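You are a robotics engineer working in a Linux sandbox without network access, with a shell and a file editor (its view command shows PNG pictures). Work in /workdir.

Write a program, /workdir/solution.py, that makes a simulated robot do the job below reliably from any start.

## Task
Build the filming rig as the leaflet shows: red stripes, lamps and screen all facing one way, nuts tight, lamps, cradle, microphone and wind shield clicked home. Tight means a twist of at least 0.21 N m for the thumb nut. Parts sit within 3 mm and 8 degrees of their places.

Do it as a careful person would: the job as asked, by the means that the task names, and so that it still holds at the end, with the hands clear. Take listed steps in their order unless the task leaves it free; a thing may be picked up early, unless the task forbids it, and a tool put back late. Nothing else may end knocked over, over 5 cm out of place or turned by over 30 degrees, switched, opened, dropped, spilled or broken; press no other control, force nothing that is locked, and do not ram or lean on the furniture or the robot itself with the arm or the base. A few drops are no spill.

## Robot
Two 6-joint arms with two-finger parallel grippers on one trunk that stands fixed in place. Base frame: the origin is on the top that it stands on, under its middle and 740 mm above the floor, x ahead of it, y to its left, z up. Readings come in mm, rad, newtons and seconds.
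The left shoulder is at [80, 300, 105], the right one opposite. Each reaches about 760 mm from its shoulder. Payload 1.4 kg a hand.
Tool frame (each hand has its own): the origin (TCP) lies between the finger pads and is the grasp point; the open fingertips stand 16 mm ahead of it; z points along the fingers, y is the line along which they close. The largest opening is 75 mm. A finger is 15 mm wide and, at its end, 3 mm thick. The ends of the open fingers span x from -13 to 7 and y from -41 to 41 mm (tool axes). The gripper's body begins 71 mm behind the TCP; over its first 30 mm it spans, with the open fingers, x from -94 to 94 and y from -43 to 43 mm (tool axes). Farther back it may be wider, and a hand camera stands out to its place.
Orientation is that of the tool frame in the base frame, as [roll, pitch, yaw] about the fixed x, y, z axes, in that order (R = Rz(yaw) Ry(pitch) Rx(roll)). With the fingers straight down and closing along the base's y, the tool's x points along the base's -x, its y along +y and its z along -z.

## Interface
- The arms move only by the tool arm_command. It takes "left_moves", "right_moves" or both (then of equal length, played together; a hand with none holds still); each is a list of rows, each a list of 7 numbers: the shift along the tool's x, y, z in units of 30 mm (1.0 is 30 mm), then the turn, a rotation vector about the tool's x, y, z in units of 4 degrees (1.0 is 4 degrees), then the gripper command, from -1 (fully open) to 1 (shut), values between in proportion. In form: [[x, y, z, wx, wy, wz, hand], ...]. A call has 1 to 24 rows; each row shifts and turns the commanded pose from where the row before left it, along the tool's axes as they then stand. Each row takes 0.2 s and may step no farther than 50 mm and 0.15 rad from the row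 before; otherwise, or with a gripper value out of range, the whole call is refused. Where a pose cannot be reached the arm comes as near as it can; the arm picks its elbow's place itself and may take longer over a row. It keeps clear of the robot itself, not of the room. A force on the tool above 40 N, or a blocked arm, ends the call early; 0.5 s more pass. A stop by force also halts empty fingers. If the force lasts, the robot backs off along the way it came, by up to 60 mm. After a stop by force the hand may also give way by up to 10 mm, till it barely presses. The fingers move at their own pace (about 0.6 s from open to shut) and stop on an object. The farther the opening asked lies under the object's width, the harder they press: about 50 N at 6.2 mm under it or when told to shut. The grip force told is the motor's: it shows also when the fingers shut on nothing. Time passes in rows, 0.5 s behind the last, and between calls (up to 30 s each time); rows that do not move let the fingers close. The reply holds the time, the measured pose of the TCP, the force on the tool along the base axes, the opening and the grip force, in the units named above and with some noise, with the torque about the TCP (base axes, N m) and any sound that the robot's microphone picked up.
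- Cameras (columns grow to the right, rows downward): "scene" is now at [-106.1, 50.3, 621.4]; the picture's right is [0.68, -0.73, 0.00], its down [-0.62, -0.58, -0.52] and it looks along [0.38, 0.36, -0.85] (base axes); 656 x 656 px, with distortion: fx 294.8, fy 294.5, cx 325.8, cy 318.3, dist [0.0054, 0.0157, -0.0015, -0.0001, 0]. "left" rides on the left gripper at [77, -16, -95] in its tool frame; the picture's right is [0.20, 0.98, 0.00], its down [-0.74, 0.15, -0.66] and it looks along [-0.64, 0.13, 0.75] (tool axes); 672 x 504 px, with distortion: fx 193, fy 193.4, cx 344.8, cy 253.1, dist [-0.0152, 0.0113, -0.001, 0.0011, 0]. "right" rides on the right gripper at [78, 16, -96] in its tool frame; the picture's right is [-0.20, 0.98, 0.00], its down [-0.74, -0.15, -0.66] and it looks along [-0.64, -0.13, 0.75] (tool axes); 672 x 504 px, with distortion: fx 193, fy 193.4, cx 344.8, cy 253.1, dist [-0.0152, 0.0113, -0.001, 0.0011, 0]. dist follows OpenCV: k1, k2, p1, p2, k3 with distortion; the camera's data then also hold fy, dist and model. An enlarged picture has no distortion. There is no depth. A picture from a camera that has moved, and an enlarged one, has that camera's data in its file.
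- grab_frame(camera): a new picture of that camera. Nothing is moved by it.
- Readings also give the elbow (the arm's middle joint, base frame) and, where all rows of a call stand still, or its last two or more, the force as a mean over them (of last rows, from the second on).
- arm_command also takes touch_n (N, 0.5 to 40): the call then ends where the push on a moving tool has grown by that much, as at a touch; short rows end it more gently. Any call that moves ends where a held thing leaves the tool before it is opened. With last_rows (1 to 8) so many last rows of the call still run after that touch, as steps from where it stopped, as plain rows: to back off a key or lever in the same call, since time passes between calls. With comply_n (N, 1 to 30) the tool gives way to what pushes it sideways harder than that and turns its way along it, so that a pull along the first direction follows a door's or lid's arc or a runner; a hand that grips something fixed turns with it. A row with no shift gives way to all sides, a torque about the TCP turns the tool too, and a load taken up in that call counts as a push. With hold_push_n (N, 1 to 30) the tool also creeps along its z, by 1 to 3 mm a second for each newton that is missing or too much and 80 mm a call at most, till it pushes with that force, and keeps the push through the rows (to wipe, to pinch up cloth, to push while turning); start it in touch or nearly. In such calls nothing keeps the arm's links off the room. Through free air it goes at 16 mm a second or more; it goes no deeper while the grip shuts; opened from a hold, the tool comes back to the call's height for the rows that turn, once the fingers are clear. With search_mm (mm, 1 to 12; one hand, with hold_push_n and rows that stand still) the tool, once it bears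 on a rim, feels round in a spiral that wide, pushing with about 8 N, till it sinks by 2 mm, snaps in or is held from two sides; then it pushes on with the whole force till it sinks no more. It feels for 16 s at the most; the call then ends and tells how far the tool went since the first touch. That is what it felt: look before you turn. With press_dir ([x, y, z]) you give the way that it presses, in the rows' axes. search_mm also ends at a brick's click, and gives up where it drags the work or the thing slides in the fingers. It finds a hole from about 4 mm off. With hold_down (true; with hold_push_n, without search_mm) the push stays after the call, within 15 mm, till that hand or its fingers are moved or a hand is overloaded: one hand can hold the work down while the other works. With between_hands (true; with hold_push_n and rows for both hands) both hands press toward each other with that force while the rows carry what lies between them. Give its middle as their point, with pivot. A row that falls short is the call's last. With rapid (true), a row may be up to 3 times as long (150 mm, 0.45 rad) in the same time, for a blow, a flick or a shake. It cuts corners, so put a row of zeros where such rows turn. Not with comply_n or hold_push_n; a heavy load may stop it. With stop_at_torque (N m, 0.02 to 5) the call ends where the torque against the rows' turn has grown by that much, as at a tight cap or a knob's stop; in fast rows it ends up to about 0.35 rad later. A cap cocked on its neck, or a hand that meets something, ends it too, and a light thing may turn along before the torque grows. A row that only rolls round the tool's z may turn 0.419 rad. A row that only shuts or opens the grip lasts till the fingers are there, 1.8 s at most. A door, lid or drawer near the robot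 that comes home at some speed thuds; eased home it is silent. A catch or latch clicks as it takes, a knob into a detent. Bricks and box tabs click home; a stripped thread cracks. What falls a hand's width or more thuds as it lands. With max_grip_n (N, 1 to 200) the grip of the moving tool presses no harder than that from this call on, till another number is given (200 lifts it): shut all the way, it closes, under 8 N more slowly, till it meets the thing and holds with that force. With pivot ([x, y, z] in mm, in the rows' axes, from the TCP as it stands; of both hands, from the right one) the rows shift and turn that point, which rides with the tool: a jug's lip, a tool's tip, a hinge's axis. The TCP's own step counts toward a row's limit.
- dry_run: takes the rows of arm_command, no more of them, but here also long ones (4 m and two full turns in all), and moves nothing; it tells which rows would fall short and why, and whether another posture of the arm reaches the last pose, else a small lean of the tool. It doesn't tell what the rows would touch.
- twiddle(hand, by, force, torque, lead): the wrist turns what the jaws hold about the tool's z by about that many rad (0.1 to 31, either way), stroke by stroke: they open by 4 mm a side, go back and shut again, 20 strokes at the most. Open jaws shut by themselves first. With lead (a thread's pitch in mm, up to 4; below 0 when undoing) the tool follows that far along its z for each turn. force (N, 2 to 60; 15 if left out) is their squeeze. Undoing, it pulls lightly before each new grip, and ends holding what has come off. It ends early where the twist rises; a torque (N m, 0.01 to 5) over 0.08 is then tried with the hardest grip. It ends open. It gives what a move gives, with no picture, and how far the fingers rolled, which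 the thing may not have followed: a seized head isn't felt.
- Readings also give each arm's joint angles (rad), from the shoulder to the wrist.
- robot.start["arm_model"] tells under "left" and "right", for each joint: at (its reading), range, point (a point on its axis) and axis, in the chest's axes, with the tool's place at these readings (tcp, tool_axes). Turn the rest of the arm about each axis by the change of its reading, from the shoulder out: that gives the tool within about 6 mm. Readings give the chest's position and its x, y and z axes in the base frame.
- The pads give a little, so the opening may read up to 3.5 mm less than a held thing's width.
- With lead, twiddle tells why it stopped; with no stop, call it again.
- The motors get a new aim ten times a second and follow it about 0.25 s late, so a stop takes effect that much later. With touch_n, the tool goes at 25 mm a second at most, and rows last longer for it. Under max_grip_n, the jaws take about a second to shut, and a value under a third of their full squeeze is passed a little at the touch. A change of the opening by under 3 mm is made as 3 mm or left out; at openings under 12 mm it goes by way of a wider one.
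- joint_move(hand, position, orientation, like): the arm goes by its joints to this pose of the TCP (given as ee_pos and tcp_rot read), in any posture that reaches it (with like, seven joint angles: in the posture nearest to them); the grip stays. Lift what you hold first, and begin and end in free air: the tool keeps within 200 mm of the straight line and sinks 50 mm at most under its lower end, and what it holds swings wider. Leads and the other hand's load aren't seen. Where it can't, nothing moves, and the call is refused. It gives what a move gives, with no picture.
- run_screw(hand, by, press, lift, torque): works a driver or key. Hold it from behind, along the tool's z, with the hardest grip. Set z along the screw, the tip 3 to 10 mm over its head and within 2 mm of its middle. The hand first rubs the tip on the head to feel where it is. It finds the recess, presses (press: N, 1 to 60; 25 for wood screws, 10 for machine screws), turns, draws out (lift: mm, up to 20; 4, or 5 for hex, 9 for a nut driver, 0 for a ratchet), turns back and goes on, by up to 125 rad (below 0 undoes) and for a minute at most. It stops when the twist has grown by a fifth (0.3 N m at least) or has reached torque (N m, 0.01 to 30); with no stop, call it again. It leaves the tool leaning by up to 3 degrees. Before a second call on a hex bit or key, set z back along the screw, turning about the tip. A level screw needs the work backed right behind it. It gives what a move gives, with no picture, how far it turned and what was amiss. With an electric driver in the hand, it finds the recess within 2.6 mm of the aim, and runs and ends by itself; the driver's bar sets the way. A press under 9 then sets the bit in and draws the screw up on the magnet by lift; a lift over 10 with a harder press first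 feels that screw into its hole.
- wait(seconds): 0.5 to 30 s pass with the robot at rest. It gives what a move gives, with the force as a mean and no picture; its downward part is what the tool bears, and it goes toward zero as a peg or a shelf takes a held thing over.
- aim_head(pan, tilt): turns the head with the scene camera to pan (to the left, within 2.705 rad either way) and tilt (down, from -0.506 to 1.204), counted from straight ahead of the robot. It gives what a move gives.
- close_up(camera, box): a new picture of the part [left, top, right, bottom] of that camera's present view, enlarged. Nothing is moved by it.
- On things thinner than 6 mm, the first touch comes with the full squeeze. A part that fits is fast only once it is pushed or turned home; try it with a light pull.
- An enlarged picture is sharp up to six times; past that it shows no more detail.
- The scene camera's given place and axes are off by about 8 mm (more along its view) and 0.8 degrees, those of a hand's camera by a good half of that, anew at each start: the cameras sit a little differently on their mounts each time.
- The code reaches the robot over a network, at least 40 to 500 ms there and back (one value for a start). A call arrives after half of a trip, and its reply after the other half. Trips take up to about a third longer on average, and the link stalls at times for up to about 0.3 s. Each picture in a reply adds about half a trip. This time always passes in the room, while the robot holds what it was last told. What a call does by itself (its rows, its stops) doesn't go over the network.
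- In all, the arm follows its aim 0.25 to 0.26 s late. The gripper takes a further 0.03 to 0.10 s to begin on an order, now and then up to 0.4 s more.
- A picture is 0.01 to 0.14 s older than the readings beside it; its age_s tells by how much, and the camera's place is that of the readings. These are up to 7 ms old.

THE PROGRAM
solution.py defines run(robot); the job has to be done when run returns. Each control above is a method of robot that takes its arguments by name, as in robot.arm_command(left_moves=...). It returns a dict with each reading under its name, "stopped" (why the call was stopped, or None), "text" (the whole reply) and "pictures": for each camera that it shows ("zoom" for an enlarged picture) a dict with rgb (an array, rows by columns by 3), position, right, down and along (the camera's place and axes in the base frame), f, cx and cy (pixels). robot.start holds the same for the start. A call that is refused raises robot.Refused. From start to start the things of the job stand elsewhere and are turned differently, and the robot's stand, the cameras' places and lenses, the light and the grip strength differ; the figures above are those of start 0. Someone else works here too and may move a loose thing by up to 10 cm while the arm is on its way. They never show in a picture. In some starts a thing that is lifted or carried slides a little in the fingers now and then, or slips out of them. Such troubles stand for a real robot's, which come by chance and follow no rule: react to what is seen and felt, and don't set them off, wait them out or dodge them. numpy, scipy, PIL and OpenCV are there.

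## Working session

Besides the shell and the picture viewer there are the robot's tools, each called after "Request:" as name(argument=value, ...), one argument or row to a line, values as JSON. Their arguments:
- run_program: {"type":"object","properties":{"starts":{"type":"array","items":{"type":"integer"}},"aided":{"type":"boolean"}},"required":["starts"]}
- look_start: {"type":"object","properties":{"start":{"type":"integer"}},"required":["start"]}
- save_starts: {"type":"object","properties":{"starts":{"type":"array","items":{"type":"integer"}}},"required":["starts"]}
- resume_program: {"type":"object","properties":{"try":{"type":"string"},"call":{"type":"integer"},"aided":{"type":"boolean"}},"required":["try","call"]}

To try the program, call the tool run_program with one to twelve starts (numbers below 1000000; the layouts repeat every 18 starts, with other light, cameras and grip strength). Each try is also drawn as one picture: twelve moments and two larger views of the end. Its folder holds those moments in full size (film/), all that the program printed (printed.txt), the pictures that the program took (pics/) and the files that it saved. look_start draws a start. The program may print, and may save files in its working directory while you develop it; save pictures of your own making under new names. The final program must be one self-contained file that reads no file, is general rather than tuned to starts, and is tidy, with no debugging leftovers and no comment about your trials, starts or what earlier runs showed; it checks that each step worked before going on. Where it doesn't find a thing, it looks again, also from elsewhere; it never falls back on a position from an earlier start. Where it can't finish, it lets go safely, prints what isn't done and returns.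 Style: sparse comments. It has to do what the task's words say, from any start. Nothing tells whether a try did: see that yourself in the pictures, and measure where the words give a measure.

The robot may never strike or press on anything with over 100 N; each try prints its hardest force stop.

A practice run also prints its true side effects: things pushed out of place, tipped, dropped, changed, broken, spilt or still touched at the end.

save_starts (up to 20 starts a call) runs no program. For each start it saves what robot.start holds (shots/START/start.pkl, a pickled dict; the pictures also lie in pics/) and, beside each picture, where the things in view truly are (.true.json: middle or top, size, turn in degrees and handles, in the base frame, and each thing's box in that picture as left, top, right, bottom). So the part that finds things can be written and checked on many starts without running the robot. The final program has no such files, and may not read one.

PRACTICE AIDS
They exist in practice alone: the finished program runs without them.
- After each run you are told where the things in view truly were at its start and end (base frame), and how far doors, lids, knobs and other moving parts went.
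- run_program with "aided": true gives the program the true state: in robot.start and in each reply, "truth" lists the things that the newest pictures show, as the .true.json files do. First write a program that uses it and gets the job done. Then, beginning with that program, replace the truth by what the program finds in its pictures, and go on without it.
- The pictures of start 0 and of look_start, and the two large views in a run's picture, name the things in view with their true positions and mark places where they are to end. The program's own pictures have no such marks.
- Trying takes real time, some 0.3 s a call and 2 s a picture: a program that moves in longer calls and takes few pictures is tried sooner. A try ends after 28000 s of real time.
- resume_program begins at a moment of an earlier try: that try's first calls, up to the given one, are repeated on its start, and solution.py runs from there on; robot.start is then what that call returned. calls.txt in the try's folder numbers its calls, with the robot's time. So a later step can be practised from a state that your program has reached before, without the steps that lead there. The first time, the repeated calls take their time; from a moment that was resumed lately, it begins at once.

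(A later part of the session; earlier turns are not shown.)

```bash
cd /workdir && cat src/00* src/10_math.py src/20_shape.py src/25_models.py
```

```text
"""Builds the filming rig with the left arm.

The arm's readings are only roughly true, so every part is found by fitting its edges to the hand
camera's pictures, and a held part is steered by where it is seen relative to its seat.
Lengths are in mm. In a part's frame x is its front, z is up and the origin is at its underside.
"""
from functools import cache
from itertools import pairwise

import cv2
import numpy as np
from scipy.linalg import block_diag
from scipy.spatial import ConvexHull
from scipy.spatial.transform import Rotation

EX, EY, EZ = np.eye(3)
DEG = np.pi / 180
norm = np.linalg.norm


def unit(v):
    v = np.asarray(v, float)
    return v / np.maximum(norm(v, axis=-1, keepdims=True), 1e-9)


def rot(w):
    return cv2.Rodrigues(np.asarray(w, float))[0]


def rotvec(R):
    return Rotation.from_matrix(R).as_rotvec()


def frame(p=(0, 0, 0), R=None, yaw=0.0):
    T = np.eye(4)
    T[:3, :3] = rot(EZ * yaw * DEG) if R is None else R
    T[:3, 3] = p
    return T


def inv(T):
    return frame(-T[:3, :3].T @ T[:3, 3], T[:3, :3].T)


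def apply(T, points):
    return np.asarray(points, float) @ T[:3, :3].T + T[:3, 3]


def shifted(T, d):
    return frame(T[:3, 3] + d, T[:3, :3])


def twisted(T, twist, about):
    """T shifted by twist[:3] and turned by twist[3:] about a point, in base axes."""
    R = rot(twist[3:])
    return frame(about + R @ (T[:3, 3] - about) + twist[:3], R @ T[:3, :3])


def between(A, B):
    """The twist about A's origin that takes A to B."""
    return np.r_[B[:3, 3] - A[:3, 3], rotvec(B[:3, :3] @ A[:3, :3].T)]


def carrier(T):
    """Takes a twist in T's own frame to one about the base frame's origin."""
    R = T[:3, :3]
    return np.block([[R, np.cross(np.eye(3), T[:3, 3]) @ R], [np.zeros((3, 3)), R]])


def yaw_of(T):
    return np.arctan2(T[1, 0], T[0, 0]) / DEG


def lean_of(T):
    return np.arccos(np.clip(T[2, 2], -1, 1)) / DEG


def wrap(angle, period=360.0):
    return (angle + period / 2) % period - period / 2
PAINTS = ("any", "dark", "grey", "light", "red", "wood", "blue", "orange", "brass", "yellow", "mint")


class Shape:
    """Edges to look for, and convex solids that hide what is behind them."""

    def __init__(self, step=1.5, pitch=6.0):
        self.step, self.pitch = step, pitch
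        self.rows, self.solids, self.barrels, self.domes = [], [], [], []
        self.corners, self.skin = np.zeros((0, 3)), np.zeros((0, 3))

    def edge(self, points, along, inward, face, other_face, paint):
        """inward points from the edge into the face; other_face is the neighbouring face's normal."""
        n = len(points)
        parts = [np.broadcast_to(np.asarray(v, float), (n, 3)) for v in (points, along, inward, face, other_face)]
        self.rows.append(np.c_[np.hstack(parts), np.full(n, PAINTS.index(paint)), np.full(n, len(self.rows))])

    def line(self, a, b, inward, face, other_face, paint):
        a, b = np.asarray(a, float), np.asarray(b, float)
        n = int(np.clip(norm(b - a) / self.step, 2, 90))
        points = a + np.outer((np.arange(n) + 1) / (n + 1), b - a)
        self.edge(points, unit(b - a), inward, face, other_face, paint)

    def solid(self, corners):
        corners = np.asarray(corners, float)
        hull = ConvexHull(corners)
        self.solids.append((np.unique(hull.equations.round(5), axis=0), corners))
        self.corners = np.vstack([self.corners, corners])
        points = []
        for a, b, c in corners[hull.simplices]:
            n = int(2 * max(norm(b - a), norm(c - a), norm(c - b)) / self.pitch) + 1
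            i, j = np.triu_indices(n + 1)
            points.append(a + np.outer(i, b - a) / n + np.outer(n - j, c - a) / n)
        points = np.vstack(points)
        spaced = np.unique(np.floor(points / self.pitch), axis=0, return_index=True)[1]
        self.skin = np.vstack([self.skin, corners, points[spaced]])
        return self

    def box(self, x, y, z, paint=None, skip=()):
        """skip names faces ("x-") or edges ("x-z+") that show no edge."""
        span = np.array([x, y, z], float)
        self.solid([(a, b, c) for a in x for b in y for c in z])
        for i, j, k in ((0, 1, 2), (0, 2, 1), (1, 2, 0)) if paint else ():
            for si, sj in ((0, 0), (0, 1), (1, 0), (1, 1)):
                names = "xyz"[i] + "-+"[si], "xyz"[j] + "-+"[sj]
                if not {names[0], names[1], names[0] + names[1]} & set(skip):
                    ends = np.zeros((2, 3))
                    ends[:, i], ends[:, j], ends[:, k] = span[i, si], span[j, sj], span[k]
                    ni, nj = np.eye(3)[i] * (2 * si - 1), np.eye(3)[j] * (2 * sj - 1)
                    self.line(ends[0], ends[1], -nj, ni, nj, paint)
        return self

    def patch(self, x, y, z, paint, face=EZ):
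        """A flat rectangle; the coordinate along its face's normal is a single number."""
        span = np.array([np.broadcast_to(v, 2) for v in (x, y, z)], float)
        i, j = np.flatnonzero(span[:, 0] != span[:, 1])
        for u, v in ((i, j), (j, i)):
            for side in (0, 1):
                ends = span.T.copy()
                ends[:, u] = span[u, side]
                self.line(ends[0], ends[1], np.eye(3)[u] * (1 - 2 * side), face, face, paint)
        return self

    def circle(self, r, z, paint, at=(0, 0), face=EZ, rim=False):
        n = int(max(16, 2 * np.pi * r / self.step * 1.5)) // 4
        for quarter in range(4):
            a = (quarter + np.arange(n) / n) * np.pi / 2
            out = np.c_[np.cos(a), np.sin(a), 0 * a]
            self.edge(np.r_[at, z] + r * out, np.cross(EZ, out), -out, face, out if rim else face, paint)
        return self

    def cylinder(self, r, z, paint=None, at=(0, 0), rims=(0, 1), hides=True):
        a = np.arange(12) * np.pi / 6
        if hides:
            self.solid([(at[0] + r * c, at[1] + r * s, h) for c, s in zip(np.cos(a), np.sin(a)) for h in z])
        if paint:
            self.barrels.append((r, z, at, PAINTS.index(paint)))
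            for end in rims:
                self.circle(r, z[end], paint, at, EZ * (2 * end - 1), rim=True)
        return self

    def dome(self, profile, paint):
        """A convex round body, given by (radius, height) pairs; only its outline is looked for."""
        def rings(n, profile):
            a = np.arange(n) * 2 * np.pi / n
            return np.array([(r * c, r * s, z) for r, z in profile for c, s in zip(np.cos(a), np.sin(a))])
        self.domes.append((rings(48, profile), PAINTS.index(paint)))
        return self.solid(rings(12, profile))

    def outline(self, points, eye):
        middle = points.mean(0)
        p = (points - eye) @ np.linalg.svd([middle - eye])[2].T
        ring = points[ConvexHull(p[:, 1:] / np.abs(p[:, :1])).vertices]
        sides = np.roll(ring, -1, 0) - ring
        ends = np.cumsum(norm(sides, axis=1))
        run = np.arange(0, ends[-1], self.step)
        i = np.searchsorted(ends, run)
        along = unit(sides[i])
        at = ring[i] + sides[i] - along * (ends[i] - run)[:, None]
        out = unit(np.cross(along, at - eye))
        out *= np.sign(((at - middle) * out).sum(1))[:, None]
        return at, along, out, np.floor(6 * run / ends[-1])

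    def samples(self, eye):
        """Edge points that face the eye: point, tangent, way into the paint, outward normal, paint, edge."""
        t = np.vstack([np.zeros((0, 17)), *self.rows])
        ray = unit(eye - t[:, :3])
        first, second = (t[:, 9:12] * ray).sum(1), (t[:, 12:15] * ray).sum(1)
        flat = (t[:, 9:12] == t[:, 12:15]).all(1)
        inward = np.where(((second > first) & ~flat)[:, None], -t[:, 9:12], t[:, 6:9])
        sliver = (np.minimum(first, second) > 0) & (np.minimum(first, second) < 0.1)
        shown = (np.maximum(first, second) > 0.12) & ~sliver
        out = [np.c_[t[:, :6], inward, unit(t[:, 9:12] + t[:, 12:15]), t[:, 15:]][shown]]
        for k, (r, z, at, paint) in enumerate(self.barrels):
            d = eye[:2] - at
            if norm(d) > 1.2 * r:
                n = int(max(3, (z[1] - z[0]) / self.step))
                for side in (0, 1):
                    a = np.arctan2(d[1], d[0]) + (2 * side - 1) * np.arccos(r / norm(d))
                    o = np.array([np.cos(a), np.sin(a), 0])
                    rows = np.tile(np.r_[np.r_[at, 0] + r * o, EZ, -o, o, paint, len(self.rows) + 2 * k + side], (n, 1))
                    rows[:, 2] = np.linspace(z[0], z[1], n + 2)[1:-1]
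                    out.append(rows)
        for points, paint in self.domes:
            at, along, normal, sector = self.outline(points, eye)
            out.append(np.c_[at, along, -normal, normal, np.full(len(at), paint), 900 + sector])
        return np.vstack(out)

    def hides(self, points, eye, margin):
        """Which points lie behind this shape's solids, grown by the margin; all in its own frame."""
        hidden = np.zeros(len(points), bool)
        for planes, _ in self.solids:
            a = points @ planes[:, :3].T + planes[:, 3] - margin
            b = planes[:, :3] @ eye + planes[:, 3] - margin
            maybe = np.flatnonzero(~((a > 0) & (b > 0)).any(1) & ~hidden)
            a = a[maybe]
            cut = a / np.where(np.abs(a - b) < 1e-9, 1e-9, a - b)
            hidden[maybe] = np.where(a > 0, cut, 0).max(1) < np.where(b > 0, cut, 1).min(1)
        return hidden

    def distance(self, points, most=30.0):
        """The least distance of some points from this shape's solids; below zero inside."""
        for planes, corners in self.solids:
            near = ((points > corners.min(0) - most) & (points < corners.max(0) + most)).all(1)
            if near.any():
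                beyond = np.maximum(points[near] - corners.max(0), corners.min(0) - points[near]).clip(0)
                gap = (points[near] @ planes[:, :3].T + planes[:, 3]).max(1)
                most = min(most, np.where(gap > 0, np.maximum(gap, norm(beyond, axis=1)), gap).min())
        return most


POSTS = [(-40, -75), (-40, 75)]
SOCKET, BRACKET = (30, -50), (30, 45)


def both(half, middle=0.0):
    return middle - half, middle + half


def side(sign, a, b, middle=0.0):
    return sorted((middle + sign * a, middle + sign * b))


def base_shape():
    s = Shape().box(both(69.8), both(129.7), (0, 11.6), "grey").patch((58.7, 67.2), both(125.2), 12.6, "red")
    s.cylinder(11.9, (12, 25.7), at=SOCKET).circle(11.9, 25.7, "any", SOCKET).circle(6.3, 25.7, "any", SOCKET)
    for post, k in zip(POSTS, (-1, 1)):
        s.cylinder(3.9, (12, 121), "any", post, rims=())
        s.box(both(19.5, BRACKET[0]), side(k, 27.2, 29.6, BRACKET[1]), (12, 17.2), "any", skip=("z-",))
        for j in (-1, 1):
            s.box(side(j, 17.1, 19.5, BRACKET[0]), side(k, 13.2, 27.2, BRACKET[1]), (12, 17.2), "any", skip=("z-",))
    return s


def bar_shape():
    s = Shape().box(both(17.7), both(159.8), (0, 14), "any").patch((12.9, 17.5), both(155.2), 14, "red")
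    for y in (-135, 0, 135):
        s.patch(both(6.4), both(6.4, y), 14, "any")
    return s.circle(4.4, 14, "any", (0, -75)).circle(4.4, 14, "any", (0, 75))


def lamp_shape():
    s = Shape().box(both(5.9), both(5.9), (0, 12), "dark", skip=("z+",)).box(both(9), both(9), (12, 22))
    s.box((-9.8, 9.8), both(26.8), (22.2, 71.8), "dark", skip=("x+y-", "x+y+", "x+z-"))
    s.box((-25.9, -9.8), both(21.3), (22.2, 61.9), "dark", skip=("x+",)).patch((-23.1, -9.8), both(18.5), 61.9, "dark")
    s.box((9.8, 17.8), both(26.8), (22.2, 25), "dark", skip=("x-", "z+"))
    for k in (-1, 1):
        s.box((9.8, 17.8), side(k, 23.7, 26.8), (22.2, 71.8), "dark", skip=("x-",))
        s.box((14.9, 17.8), side(k, 20.5, 23.7), (25, 71.8), "dark", skip=("y" + "-+"[k > 0],))
    return s


def cradle_shape():
    s = Shape().box(both(5.9), both(5.9), (0, 12), "dark", skip=("z+",)).box(both(9.8), both(9.8), (12, 35.5), "dark")
    s.box(both(5.3), both(74.9), (36.5, 40)).box((5.3, 8.6), both(74.9), (36.5, 47), "dark")
    s.box((-8.6, -5.3), both(74.9), (36.5, 52), "dark").box((-8.6, -5.3), both(29.9), (52, 74), "dark", skip=("z-",))
    for k in (-1, 1):
        s.box(both(8.6), side(k, 74.9, 77.8), (36.5, 57.9), "dark")
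    return s


def battery_shape():
    s = Shape().box(both(5.8), both(17.8), (0, 53.9), "blue")
    for k in (-1, 1):
        s.patch(k * 5.9, both(17.8), (43, 49), "any", k * EX).patch(both(5.8), k * 17.9, (43, 49), "any", k * EY)
    return s


def finger_shape(k):
    """One finger in the tool's axes, with its pad in the plane y = 0."""
    s = Shape(pitch=4.0)
    middle = [(x, k * y, -10) for x in (-27, 6.5) for y in (0, 6)]
    s.solid(middle + [(x, k * y, z) for x, z in ((-8, 15), (0, 16), (6.5, 13)) for y in (0, 3)])
    s.solid(middle + [(x, k * y, z) for x in (-68, 6.5) for y in (0, 23) for z in (-52, -71)])
    for a, b, inward in FINGER_EDGES[k]:
        toward = unit(np.subtract((80, -17, -94), a))
        s.line(a, b, inward, toward, toward, "dark")
    return s


FINGER_EDGES = {
    -1: [((6.24, -2.42, 11.56), (6.21, -5.68, -6.8), (-0.5, 1.1, -0.7)),
         ((6.63, -5.41, -10.84), (5.23, -24.37, -53.93), (-0.5, 1.1, -0.7)),
         ((4.82, -24.94, -55.19), (5.56, -24.44, -61.73), (-0.5, 1.1, -0.7)),
         ((6.07, -24.03, -62.92), (5.78, -6.03, -62.74), (0.7, -0.2, 0.7)),
         ((-3.81, 0.94, 12.25), (-68.63, -2.99, -52.41), (-0.2, -1, 0)),
         ((5.56, -5.12, -62.35), (-27.12, -5.14, -62.27), (0.2, 1, 0))],
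    1: [((6.82, 1.33, 11.16), (6.88, 5.85, -13.41), (-0.9, -0.8, -0.7)),
        ((7.19, 6.49, -16.2), (7.13, 20.81, -49.71), (-0.9, -0.8, -0.7)),
        ((5.85, 22.39, -51.07), (6.03, 22.24, -68.43), (-0.9, -0.8, -0.7)),
        ((-7.63, -0.36, 13.77), (-53.76, 2.03, -39.75), (0.2, 1, 0)),
        ((3.94, -0.06, 14.89), (-5.44, 0.28, 15.58), (-0.5, 1.1, -0.7)),
        ((5.28, 21.89, -68.73), (5.81, -3.49, -69.04), (0.7, -0.2, 0.7))]}

SHAPES = {
    "base": base_shape(),
    "bar": bar_shape(),
    "lamp": lamp_shape(),
    "cradle": cradle_shape(),
    "battery": battery_shape(),
    "tray": Shape(pitch=20).box(both(85), both(95), (0, 19.8), "wood"),
    "filter": Shape().box(both(1.7), both(22.8), (0, 61.9), "orange"),
    "phone": Shape().box(both(4.2), both(73.3), (0, 70.6), "any"),
    "tube": Shape().cylinder(10.85, (0, 80), "dark").circle(4.4, 80, "dark"),
    "microphone": Shape().cylinder(5.9, (0, 12), "any", rims=(0,)).cylinder(10.8, (12, 58), "any")
                         .cylinder(8.9, (58, 79.6), "grey", rims=(1,)),
    "shield": Shape().dome([(16.8, 0)] + [(16.8 * np.cos(a), 25 + 15 * np.sin(a)) for a in np.linspace(0, 1.45, 9)], "yellow"),
    "nut": Shape(1.0).cylinder(8, (0, 6)).cylinder(14.6, (5.8, 14.8), "brass").circle(3.9, 14.8, "any"),
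    "remote": Shape().box(both(14.6), both(24.6), (0, 17.9), "any")
                     .circle(5.3, 18, "grey", (0, -11)).circle(5.3, 18, "grey", (0, 11)),
    "right finger": finger_shape(1),
    "left finger": finger_shape(-1),
    "tool": Shape(pitch=9).box((-94, 7), both(46), (-104, -71)).cylinder(34, (-190, -104), at=(-44, 0)),
    "camera": Shape(pitch=5).box(both(14), both(14), (-22, 4)),
}cat: 'src/00*': No such file or directory
```

```bash
cd /workdir && cat src/30_vision.py src/40_arm.py src/50_world.py
```

```text
def ramp(x, lo, hi):
    return np.clip((x - lo) / (hi - lo), 0, 1)


def paint_match(rgb, paint):
    """How well colours, as fractions of the table's white, match a paint."""
    r, g, b = np.moveaxis(np.log(rgb + 0.03), -1, 0)
    level, warm, pink = (r + g + b) / 3, r - b, r - g
    if paint == "dark":
        return ramp(level, -0.55, -0.85) * ramp(np.abs(warm), 0.65, 0.4)
    if paint == "grey":
        return ramp(level, -0.15, -0.35) * ramp(np.abs(warm), 0.5, 0.3)
    if paint == "light":
        return ramp(level, -1.0, -0.6) * ramp(np.abs(warm), 0.4, 0.25)
    if paint == "red":
        return ramp(pink, 0.25, 0.5) * ramp(g - b, 0.4, 0.25)
    if paint == "wood":
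        return ramp(warm, 0.15, 0.3) * ramp(warm, 1.1, 0.85) * ramp(pink, 0.03, 0.1) * ramp(g - b, 0.03, 0.1)
    if paint == "blue":
        return ramp(warm, -0.1, -0.3)
    if paint == "orange":
        return ramp(warm, 0.65, 0.95) * ramp(g - b, 0.3, 0.5)
    if paint == "brass":
        return ramp(warm, 0.4, 0.65) * ramp(g - b, 0.2, 0.4) * ramp(pink, 0.08, 0.16)
    if paint == "yellow":
        return ramp(g - b, 0.5, 0.9) * ramp(pink, 0.3, 0.2)
    if paint == "mint":
        return ramp(pink, -0.04, -0.13) * ramp(level, -1.6, -1.2)
    return np.ones_like(level)


def pose_of(picture):
    """A camera's pose as the readings have it: x right, y down, z along."""
    return frame(picture["position"], Rotation.from_matrix(np.c_[picture["right"], picture["down"], picture["along"]]).as_matrix())


class View:
    """A picture without distortion, its colours as fractions of white, seen by a camera at rest."""

    def __init__(self, picture, camera, white):
        rgb = np.ascontiguousarray(picture["rgb"])
        self.camera = camera
        self.f = np.array([picture["f"], picture.get("fy", picture["f"])])
        self.c = np.array([picture["cx"], picture["cy"]])
        self.size = np.array(rgb.shape[1::-1])
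        if picture.get("dist") is not None:
            K = np.array([[self.f[0], 0, self.c[0]], [0, self.f[1], self.c[1]], [0, 0, 1]])
            maps = cv2.initUndistortRectifyMap(K, np.asarray(picture["dist"], float), None, K, tuple(self.size), cv2.CV_32FC1)
            rgb = cv2.remap(rgb, *maps, cv2.INTER_CUBIC, borderValue=0)
            self.valid = cv2.remap(np.ones(rgb.shape[:2], np.uint8), *maps, cv2.INTER_NEAREST, borderValue=0)
        else:
            self.valid = np.ones(rgb.shape[:2], np.uint8)
        self.valid = cv2.erode(self.valid, np.ones((9, 9), np.uint8), borderValue=0)
        self.rgb = rgb / np.float32(white)

    @property
    def pose(self):
        return self.camera.pose

    def project(self, points):
        p = apply(inv(self.pose), points)
        return p[..., :2] / np.maximum(p[..., 2:], 1e-3) * self.f + self.c, p[..., 2]

    def inside(self, uv):
        col, row = np.clip(uv, 0, self.size - 1).astype(int).T
        return self.valid[row, col] > 0

    def rays(self, uv):
        d = (np.asarray(uv, float) - self.c) / self.f
        return np.concatenate([d, np.ones_like(d[..., :1])], -1) @ self.pose[:3, :3].T

    def on_plane(self, uv, z):
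        d = self.rays(uv)
        return self.pose[:3, 3] + d * ((z - self.pose[2, 3]) / d[..., 2:])


class Edges:
    """The visible edge points of some bodies in a view, and the picture's edges near them."""

    def __init__(self, view, bodies, blockers, most=700):
        eye = view.pose[:3, 3]
        parts = []
        for k, body in enumerate(bodies):
            s = body.shape.samples(apply(inv(body.pose), eye))
            R = body.pose[:3, :3]
            s = np.c_[apply(body.pose, s[:, :3]), s[:, 3:6] @ R.T, s[:, 6:9] @ R.T, s[:, 9:12] @ R.T,
                      s[:, 12], s[:, 13] + 1000 * k, np.full(len(s), k)]
            uv, depth = view.project(s[:, :3])
            keep = view.inside(uv) & (depth > 25)
            s, uv = s[keep], uv[keep]
            cell = np.floor(uv / 3) @ (1, 1000) + s[:, 13] * 1e6
            parts.append(s[np.sort(np.unique(cell, return_index=True)[1])])
        s = np.vstack(parts)
        hidden = np.zeros(len(s), bool)
        for other in blockers:
            T = inv(other.pose)
            own = np.array([b is other for b in bodies])[s[:, 14].astype(int)]
            for group, lift, margin in ((own, 0.3, -0.05), (~own, 1.2, 0.6)):
                i = np.flatnonzero(group & ~hidden)
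                hidden[i] = other.shape.hides(apply(T, s[i, :3] + lift * s[i, 9:12]), apply(T, eye), margin)
        s = s[~hidden]
        tangent = view.project(s[:, :3] + 0.1 * s[:, 3:6])[0] - view.project(s[:, :3])[0]
        s = s[norm(tangent, axis=1) * view.project(s[:, :3])[1] > 0.02 * view.f[0]]
        if len(s) > most:
            per_edge = np.unique(s[:, 13], return_inverse=True, return_counts=True)
            chance = per_edge[2][per_edge[1]] ** -0.5
            total = np.floor(np.cumsum(np.minimum(1, chance * most / chance.sum())))
            s = s[np.diff(total, prepend=0) > 0]
        self.view, self.points, self.paint, self.owner = view, s[:, :3], s[:, 12], s[:, 14].astype(int)
        self.edge = np.unique(s[:, 13], return_inverse=True)[1]
        self.uv, self.depth = view.project(self.points)
        self.tangent = unit(view.project(self.points + 0.1 * s[:, 3:6])[0] - self.uv)
        n = self.tangent[:, ::-1] * (1, -1)
        side = ((view.project(self.points + 0.1 * s[:, 6:9])[0] - self.uv) * n).sum(1)
        self.normal = n = n * np.where(side < 0, -1, 1)[:, None]
        slope = np.c_[n * view.f, -((self.uv - view.c) * n).sum(1)] / self.depth[:, None]
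        self.slope = slope @ view.pose[:3, :3].T

    def jacobian(self):
        return np.c_[self.slope, np.cross(self.points, self.slope)]

    def measure(self, reach, peaks=5):
        """Finds the strongest edges within reach (pixels) along each normal, with the right paint inside."""
        self.step = step = float(np.clip(np.median(reach) / 18, 0.8, 4))
        half = int(min(reach.max() / step, 60)) + 5
        s = np.arange(-half, half + 1) * step
        image = cv2.GaussianBlur(self.view.rgb, (0, 0), 0.6 * step + 0.2)
        profile = 0
        for t in (-2, -1, 0, 1, 2):
            at = (self.uv + t * max(1, step / 2) * self.tangent)[:, None] + s[:, None] * self.normal[:, None]
            profile = profile + cv2.remap(image, at.astype(np.float32), None, cv2.INTER_LINEAR, borderMode=cv2.BORDER_REPLICATE) / 5
        change = profile[:, 2:] - profile[:, :-2]
        grad = norm(change, axis=2)
        level = np.maximum(profile[:, 2:], profile[:, :-2]).mean(2) + 0.12
        a, b, c = grad[:, :-2], grad[:, 1:-1], grad[:, 2:]
        where = s[2:-2] + step * np.clip(0.5 * (a - c) / np.minimum(a - 2 * b + c, -1e-9), -0.5, 0.5)
        contrast = (b / level[:, 1:-1]) ** 2
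        strength = contrast / (contrast + 0.05 ** 2) * (b >= a) * (b > c) * (np.abs(where) < reach[:, None] + 2)
        for k in np.unique(self.paint).astype(int):
            rows = self.paint == k
            match = paint_match(profile[rows], PAINTS[k])
            inner = np.c_[match[:, 5:], match[:, -1]]
            strength[rows] *= 0.05 + 0.95 * np.maximum(match[:, 4:], inner)
        near = strength * (1 - 0.3 * np.abs(where) / (reach[:, None] + 2))
        best = np.argsort(-near, axis=1)[:, :peaks]
        self.where = np.take_along_axis(where, best, 1).astype(np.float32)
        self.strength = np.take_along_axis(strength, best, 1).astype(np.float32)

    def match(self, shift, width):
        """For rows of predicted shifts: each point's best nearby edge and how well it agrees."""
        agree = self.strength * np.exp(-0.5 * ((self.where - np.float32(shift)[..., None]) / np.float32(width)[:, None]) ** 2)
        best = agree.argmax(-1)
        return self.where[np.arange(len(self.uv)), best], agree.max(-1)


def pose_in(reply, side):
    return frame(reply[side + "_ee_pos"], Rotation.from_euler("xyz", reply[side + "_tcp_rot"]).as_matrix())


class Chain:
    """An arm's kinematics, for many postures at once."""
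    JOINTS = [0, 1, 3, 4, 5, 6]

    def __init__(self, start, side):
        model, chest = start["arm_model"][side], np.array(start["chest position"])
        self.mount = inv(pose_in(start, side)) @ pose_of(start["pictures"][side])
        self.at, self.range, point, axis = (np.array(model[key], float)[self.JOINTS]
                                            for key in ("at", "range", "point", "axis"))
        self.point, self.axis = point + chest, unit(axis)
        self.tool = frame(model["tcp"] + chest, Rotation.from_matrix(np.transpose(model["tool_axes"])).as_matrix())
        self.foot = self.point[0] * (1, 1, 0)

    def forward(self, q):
        """The tool's pose, and a point on each joint's axis with its direction."""
        q = np.asarray(q, float)
        T = np.tile(np.eye(4), q.shape[:-1] + (1, 1))
        points, axes = [], []
        for i, (point, axis) in enumerate(zip(self.point, self.axis)):
            points.append(T[..., :3, :3] @ point + T[..., :3, 3])
            axes.append(T[..., :3, :3] @ axis)
            K, angle = np.cross(np.eye(3), axis), (q[..., i] - self.at[i])[..., None, None]
            turn = np.tile(np.eye(4), q.shape[:-1] + (1, 1))
            turn[..., :3, :3] += np.sin(angle) * K + (1 - np.cos(angle)) * (K @ K)
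            turn[..., :3, 3] = point - turn[..., :3, :3] @ point
            T = T @ turn
        return T @ self.tool, np.stack(points, -2), np.stack(axes, -2)

    def solve(self, goals, seed=None):
        """Joint angles for each goal, whatever the joints' ranges; NaN where the arm is too short."""
        goals = np.reshape(goals, (-1, 4, 4))
        if seed is None:
            bearing = np.arctan2(*(goals[:, 1::-1, 3] - self.foot[1::-1]).T)
            roll = wrap(np.arctan2(-goals[:, 0, 1], goals[:, 1, 1]) - bearing, 2 * np.pi)
            seed = np.c_[-bearing, np.tile((0, 1.7, 1.2, 1.57), (len(goals), 1)), roll]
        q = np.array(np.broadcast_to(seed, (len(goals), 6)))
        for _ in range(25):
            T, points, axes = self.forward(q)
            miss = np.c_[goals[:, :3, 3] - T[:, :3, 3], 200 * rotvec(goals[:, :3, :3] @ T[:, :3, :3].swapaxes(1, 2))]
            if np.abs(miss).max() < 0.005:
                break
            J = np.concatenate([np.cross(axes, T[:, None, :3, 3] - points), 200 * axes], 2)
            step = np.linalg.solve(J @ J.swapaxes(1, 2) + 25 * np.eye(6), J @ miss[..., None])[..., 0]
            q += step / np.maximum(1, np.abs(step).max(1, keepdims=True) / 0.5)
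        return np.where(np.abs(miss).max(1, keepdims=True) < 0.1, q, np.nan)

    def room(self, q):
        """How far the joints are from their limits, in degrees."""
        return np.nan_to_num(np.minimum(q - self.range[:, 0], self.range[:, 1] - q).min(-1), nan=-9) / DEG

    def load(self, q):
        """A rough measure of gravity's torque at each joint, in N m."""
        T, points, axes = self.forward(q)
        hand = T[..., :3, :3] @ (-40, 0, -110) + T[..., :3, 3]
        lumps = [(points[..., 1:3, :].mean(-2), 13, 1), (points[..., 2:4, :].mean(-2), 10, 2),
                 (points[..., 4, :], 4.5, 3), (points[..., 5, :], 4, 4), (hand, 6, 5)]
        return sum((np.cross(at[..., None, :] - points, -EZ * weight / 1000) * axes).sum(-1) * (np.arange(6) <= joint)
                   for at, weight, joint in lumps)

    def self_gap(self, q):
        """How much room the camera and the gripper's body have from the arm's foot and upper arm."""
        T, points, _ = self.forward(q)
        marks = np.array([self.mount[:3, 3]] + [(x, y, -85) for x in (-85, -40, 0) for y in (-35, 35)])
        marks = marks @ T[..., :3, :3].swapaxes(-1, -2) + T[..., None, :3, 3]
        gaps = []
        for a, b, radius in ((points[..., 1:2, :], points[..., 2:3, :], (62,) + (76,) * 6),
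                             (self.foot, self.foot + 105 * EZ, (83,) + (93,) * 6)):
            along = np.clip(((marks - a) * (b - a)).sum(-1) / ((b - a) ** 2).sum(-1), 0, 1)
            gaps.append((norm(marks - a - along[..., None] * (b - a), axis=-1) - radius).min(-1))
        return np.minimum(*gaps)


class Body:
    """A thing whose pose is known relative to its parent; local is None until it has been found."""

    def __init__(self, kind, slot, parent=None, local=None):
        self.kind, self.shape, self.slot = kind, SHAPES[kind], slot
        self.parent, self.local = parent, local

    @property
    def pose(self):
        return self.local if self.parent is None else self.parent.pose @ self.local

    @property
    def root(self):
        return self if self.parent is None else self.parent.root


class Limb:
    """Where an arm truly is: its readings, corrected by offsets, sag, a fading drift and a tilted stand."""
    DRIFT = np.array([0.15, 0.15, 0.15, 0.25, 0.25, 0.25]) * DEG

    def __init__(self, world, chain):
        self.world, self.chain, self.q, self.errors = world, chain, chain.at, np.zeros((4, 6))
        later = bool(world.limbs)
        self.slot = world.grow(np.r_[np.array([3 * later, 3, 3, 3, 3, 3, 0, 0.2, 0.2, 1, 1, 0]) * DEG, self.DRIFT,
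                                     8 * later, 8 * later, 4, DEG, DEG, 0])
        world.limbs.append(self)
        self.tool = world.add("tool", local=self.tool_at(self.q))
        self.camera = world.add("camera", self.tool, chain.mount, 4.5, 0.3)
        self.fingers = [world.add(kind, self.tool, frame()) for kind in ("left finger", "right finger")]

    def bend(self, q):
        return self.errors[0] + self.errors[1] * self.chain.load(q) + self.errors[2]

    def stand(self):
        return twisted(frame(), self.errors[3], self.chain.foot)

    def tool_at(self, q):
        return self.stand() @ self.chain.forward(q + self.bend(q))[0]

    def joints_for(self, poses, seed=None):
        """The joint readings at which the tool truly has these poses."""
        true = self.chain.solve(inv(self.stand()) @ np.reshape(poses, (-1, 4, 4)), seed)
        return true - self.bend(true - self.bend(true))

    def update(self, reading):
        q = self.chain.solve(reading, self.q)[0]
        self.fade(np.exp(-norm(q - self.q) / 0.6))
        self.q, self.tool.local = q, self.tool_at(q)

    def fade(self, keep):
        cov, drift = self.world.cov, slice(self.slot.start + 12, self.slot.start + 18)
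        self.errors = self.errors * np.c_[[1, 1, keep, 1]]
        cov[drift] *= keep
        cov[:, drift] *= keep
        cov[drift, drift] += np.diag(self.DRIFT ** 2 * (1 - keep ** 2))

    def open_to(self, gap):
        for finger, sign in zip(self.fingers, (-1, 1)):
            finger.local = frame(EY * sign * gap / 2)

    def motion(self):
        _, points, axes = self.chain.forward(self.q + self.bend(self.q))
        joints = np.c_[np.cross(points, axes), axes].T
        return np.c_[joints, joints * self.chain.load(self.q), joints, carrier(frame(self.chain.foot))]


class World:
    """One Kalman filter over the arms' errors, the cameras' mounts and the poses of all things."""

    def __init__(self):
        self.cov, self.limbs, self.bodies = np.zeros((0, 0)), [], []

    def grow(self, sigma):
        self.cov = block_diag(self.cov, np.diag(np.square(sigma)))
        return slice(len(self.cov) - len(sigma), len(self.cov))

    def add(self, kind, parent=None, local=None, shift=0, turn=0):
        body = Body(kind, self.grow(np.zeros(6)), parent, local)
        self.bodies.append(body)
        self.loosen(body, shift, turn)
        return body

    def known(self):
        return [b for b in self.bodies if b.root.local is not None]

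    def family(self, body):
        return [body] + [b for child in self.bodies if child.parent is body for b in self.family(child)]

    def loosen(self, body, shift, turn, axes=None):
        """Adds doubt to a body's pose, in mm and degrees, in its own frame or in the given one."""
        root = np.diag(np.r_[np.broadcast_to(shift, 3), np.broadcast_to(turn, 3) * DEG])
        if axes is not None:
            root = carrier(inv(body.pose) @ axes) @ root
        self.cov[body.slot, body.slot] += root @ root.T

    def put(self, body, parent, local, shift, turn):
        """Forgets where a body was and sets it at a place."""
        body.parent, body.local = parent, local
        self.cov[body.slot], self.cov[:, body.slot] = 0, 0
        self.loosen(body, shift, turn)

    def attach(self, body, parent):
        """Hands a body over to another parent, with all that is known of its pose."""
        change = np.eye(len(self.cov))
        change[body.slot] = np.linalg.solve(carrier(body.pose), self.motion(body) - self.motion(parent))
        body.local = body.pose if parent is None else inv(parent.pose) @ body.pose
        body.parent = parent
        self.cov = change @ self.cov @ change.T

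    def motion(self, body):
        """How a body's twist about the base frame's origin follows from a change of the state."""
        G = np.zeros((6, len(self.cov)))
        while body is not None:
            G[:, body.slot] = carrier(body.pose)
            for limb in self.limbs:
                if body is limb.tool:
                    G[:, limb.slot] = limb.motion()
            body = body.parent
        return G

    def relative(self, body, other, point):
        """How a body shifts at a point, and turns, relative to another one as the state changes."""
        return carrier(frame(-np.asarray(point))) @ (self.motion(body) - self.motion(other))

    def nudge(self, change):
        for b in self.known():
            b.local = b.local @ frame(change[b.slot][:3], rot(change[b.slot][3:]))
        for limb in self.limbs:
            limb.errors = limb.errors + change[limb.slot].reshape(4, 6)
            limb.tool.local = limb.tool_at(limb.q)

    def measure(self, rows, miss, sigma):
        """Takes in that rows @ (change of state) is miss."""
        gain = np.linalg.solve(rows @ self.cov @ rows.T + np.diag(np.square(sigma)), rows @ self.cov).T
        self.cov = self.cov - gain @ rows @ self.cov
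        self.nudge(gain @ miss)

    def save(self):
        return self.cov.copy(), [limb.errors for limb in self.limbs], [(b.parent, b.local) for b in self.bodies]

    def restore(self, saved):
        self.cov = saved[0].copy()
        for limb, errors in zip(self.limbs, saved[1]):
            limb.errors = errors
        for b, (parent, local) in zip(self.bodies, saved[2]):
            b.parent, b.local = parent, local

    def ways(self, bodies, camera):
        """The few independent changes of state, one sigma each, that move these bodies in the picture."""
        sigma = np.sqrt(np.diag(self.cov).clip(1e-14))
        values, vectors = np.linalg.eigh(self.cov / np.outer(sigma, sigma))
        root = sigma[:, None] * vectors * np.sqrt(values.clip(0))
        moves = np.vstack([self.relative(b, camera, apply(b.pose, b.shape.corners.mean(0)))
                           * np.repeat([1, np.ptp(b.shape.corners, axis=0).max() / 2], 3)[:, None] for b in bodies])
        _, size, directions = np.linalg.svd(moves @ root, full_matrices=False)
        return root @ directions[size > 0.03].T

    def fit(self, view, bodies, tries=700):
        """Fits bodies to a picture's edges; returns how much of their outlines was found, 0 to 1."""
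        first, ways = self.save(), self.ways(bodies, view.camera)
        blockers = [b for b in self.known() if b is not view.camera and "finger" not in bodies[0].kind]
        z, scatter = np.zeros(ways.shape[1]), np.eye(ways.shape[1])
        rng = np.random.default_rng(0)
        for turn in range(5):
            e = Edges(view, bodies, blockers)
            if len(e.uv) < 12:
                self.restore(first)
                return np.nan
            moves = np.array([(self.motion(b) - self.motion(view.camera)) @ ways for b in bodies])
            J = np.einsum("ij,ijk->ik", e.jacobian(), moves[e.owner])
            sigma = norm(J @ scatter, axis=1)
            scale = view.f[0] / e.depth
            last = turn == 4 or turn > 0 and np.median(sigma / scale) < 0.7
            e.measure(3 * sigma + 2 + 0.5 * scale)
            fine = np.maximum(0.9 * e.step, 0.3 * scale)
            per_edge = np.bincount(e.edge)[e.edge]
            weight = 1 / ((0.5 * e.step) ** 2 + per_edge * (0.15 ** 2 + (0.15 * scale) ** 2))
            vote = per_edge ** -0.5

            def score(dz, width):
                return e.match(dz @ J.T, width)[1] @ vote - 0.25 * ((z + dz) ** 2).sum(1)

            dz = np.zeros((1, len(z)))
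            for narrow in () if last else (1, 0.4):
                draws = narrow * rng.normal(size=(tries, len(z))) @ scatter.T + dz[rng.integers(len(dz), size=tries)]
                draws = np.vstack([dz, draws])
                dz = draws[np.argsort(-score(draws, fine + 0.25 * narrow * sigma))[:12]]
            dz = np.vstack([dz, np.zeros_like(z)])
            for loose in (0.3, 0.2, 0.12, 0.06, 0.03, 0, 0, 0):
                where, agree = e.match(dz @ J.T, fine + loose * sigma)
                w = agree * weight
                H = (J.T * w[:, None]) @ J + np.eye(len(z))
                dz = np.linalg.solve(H, ((w * where) @ J - z)[..., None])[..., 0]
            best = score(dz, fine).argmax()
            z, cov = z + dz[best], np.linalg.inv(H[best])
            scatter = np.linalg.cholesky(3 * cov + 0.25 ** (2 * turn + 2) * np.eye(len(z)))
            self.restore(first)
            self.nudge(ways @ z)
            if last:
                break
        self.cov = self.cov - ways @ (np.eye(len(z)) - cov) @ ways.T
        return float(e.match(J @ dz[best], 1.3 * fine)[1] @ vote / vote.sum())
```

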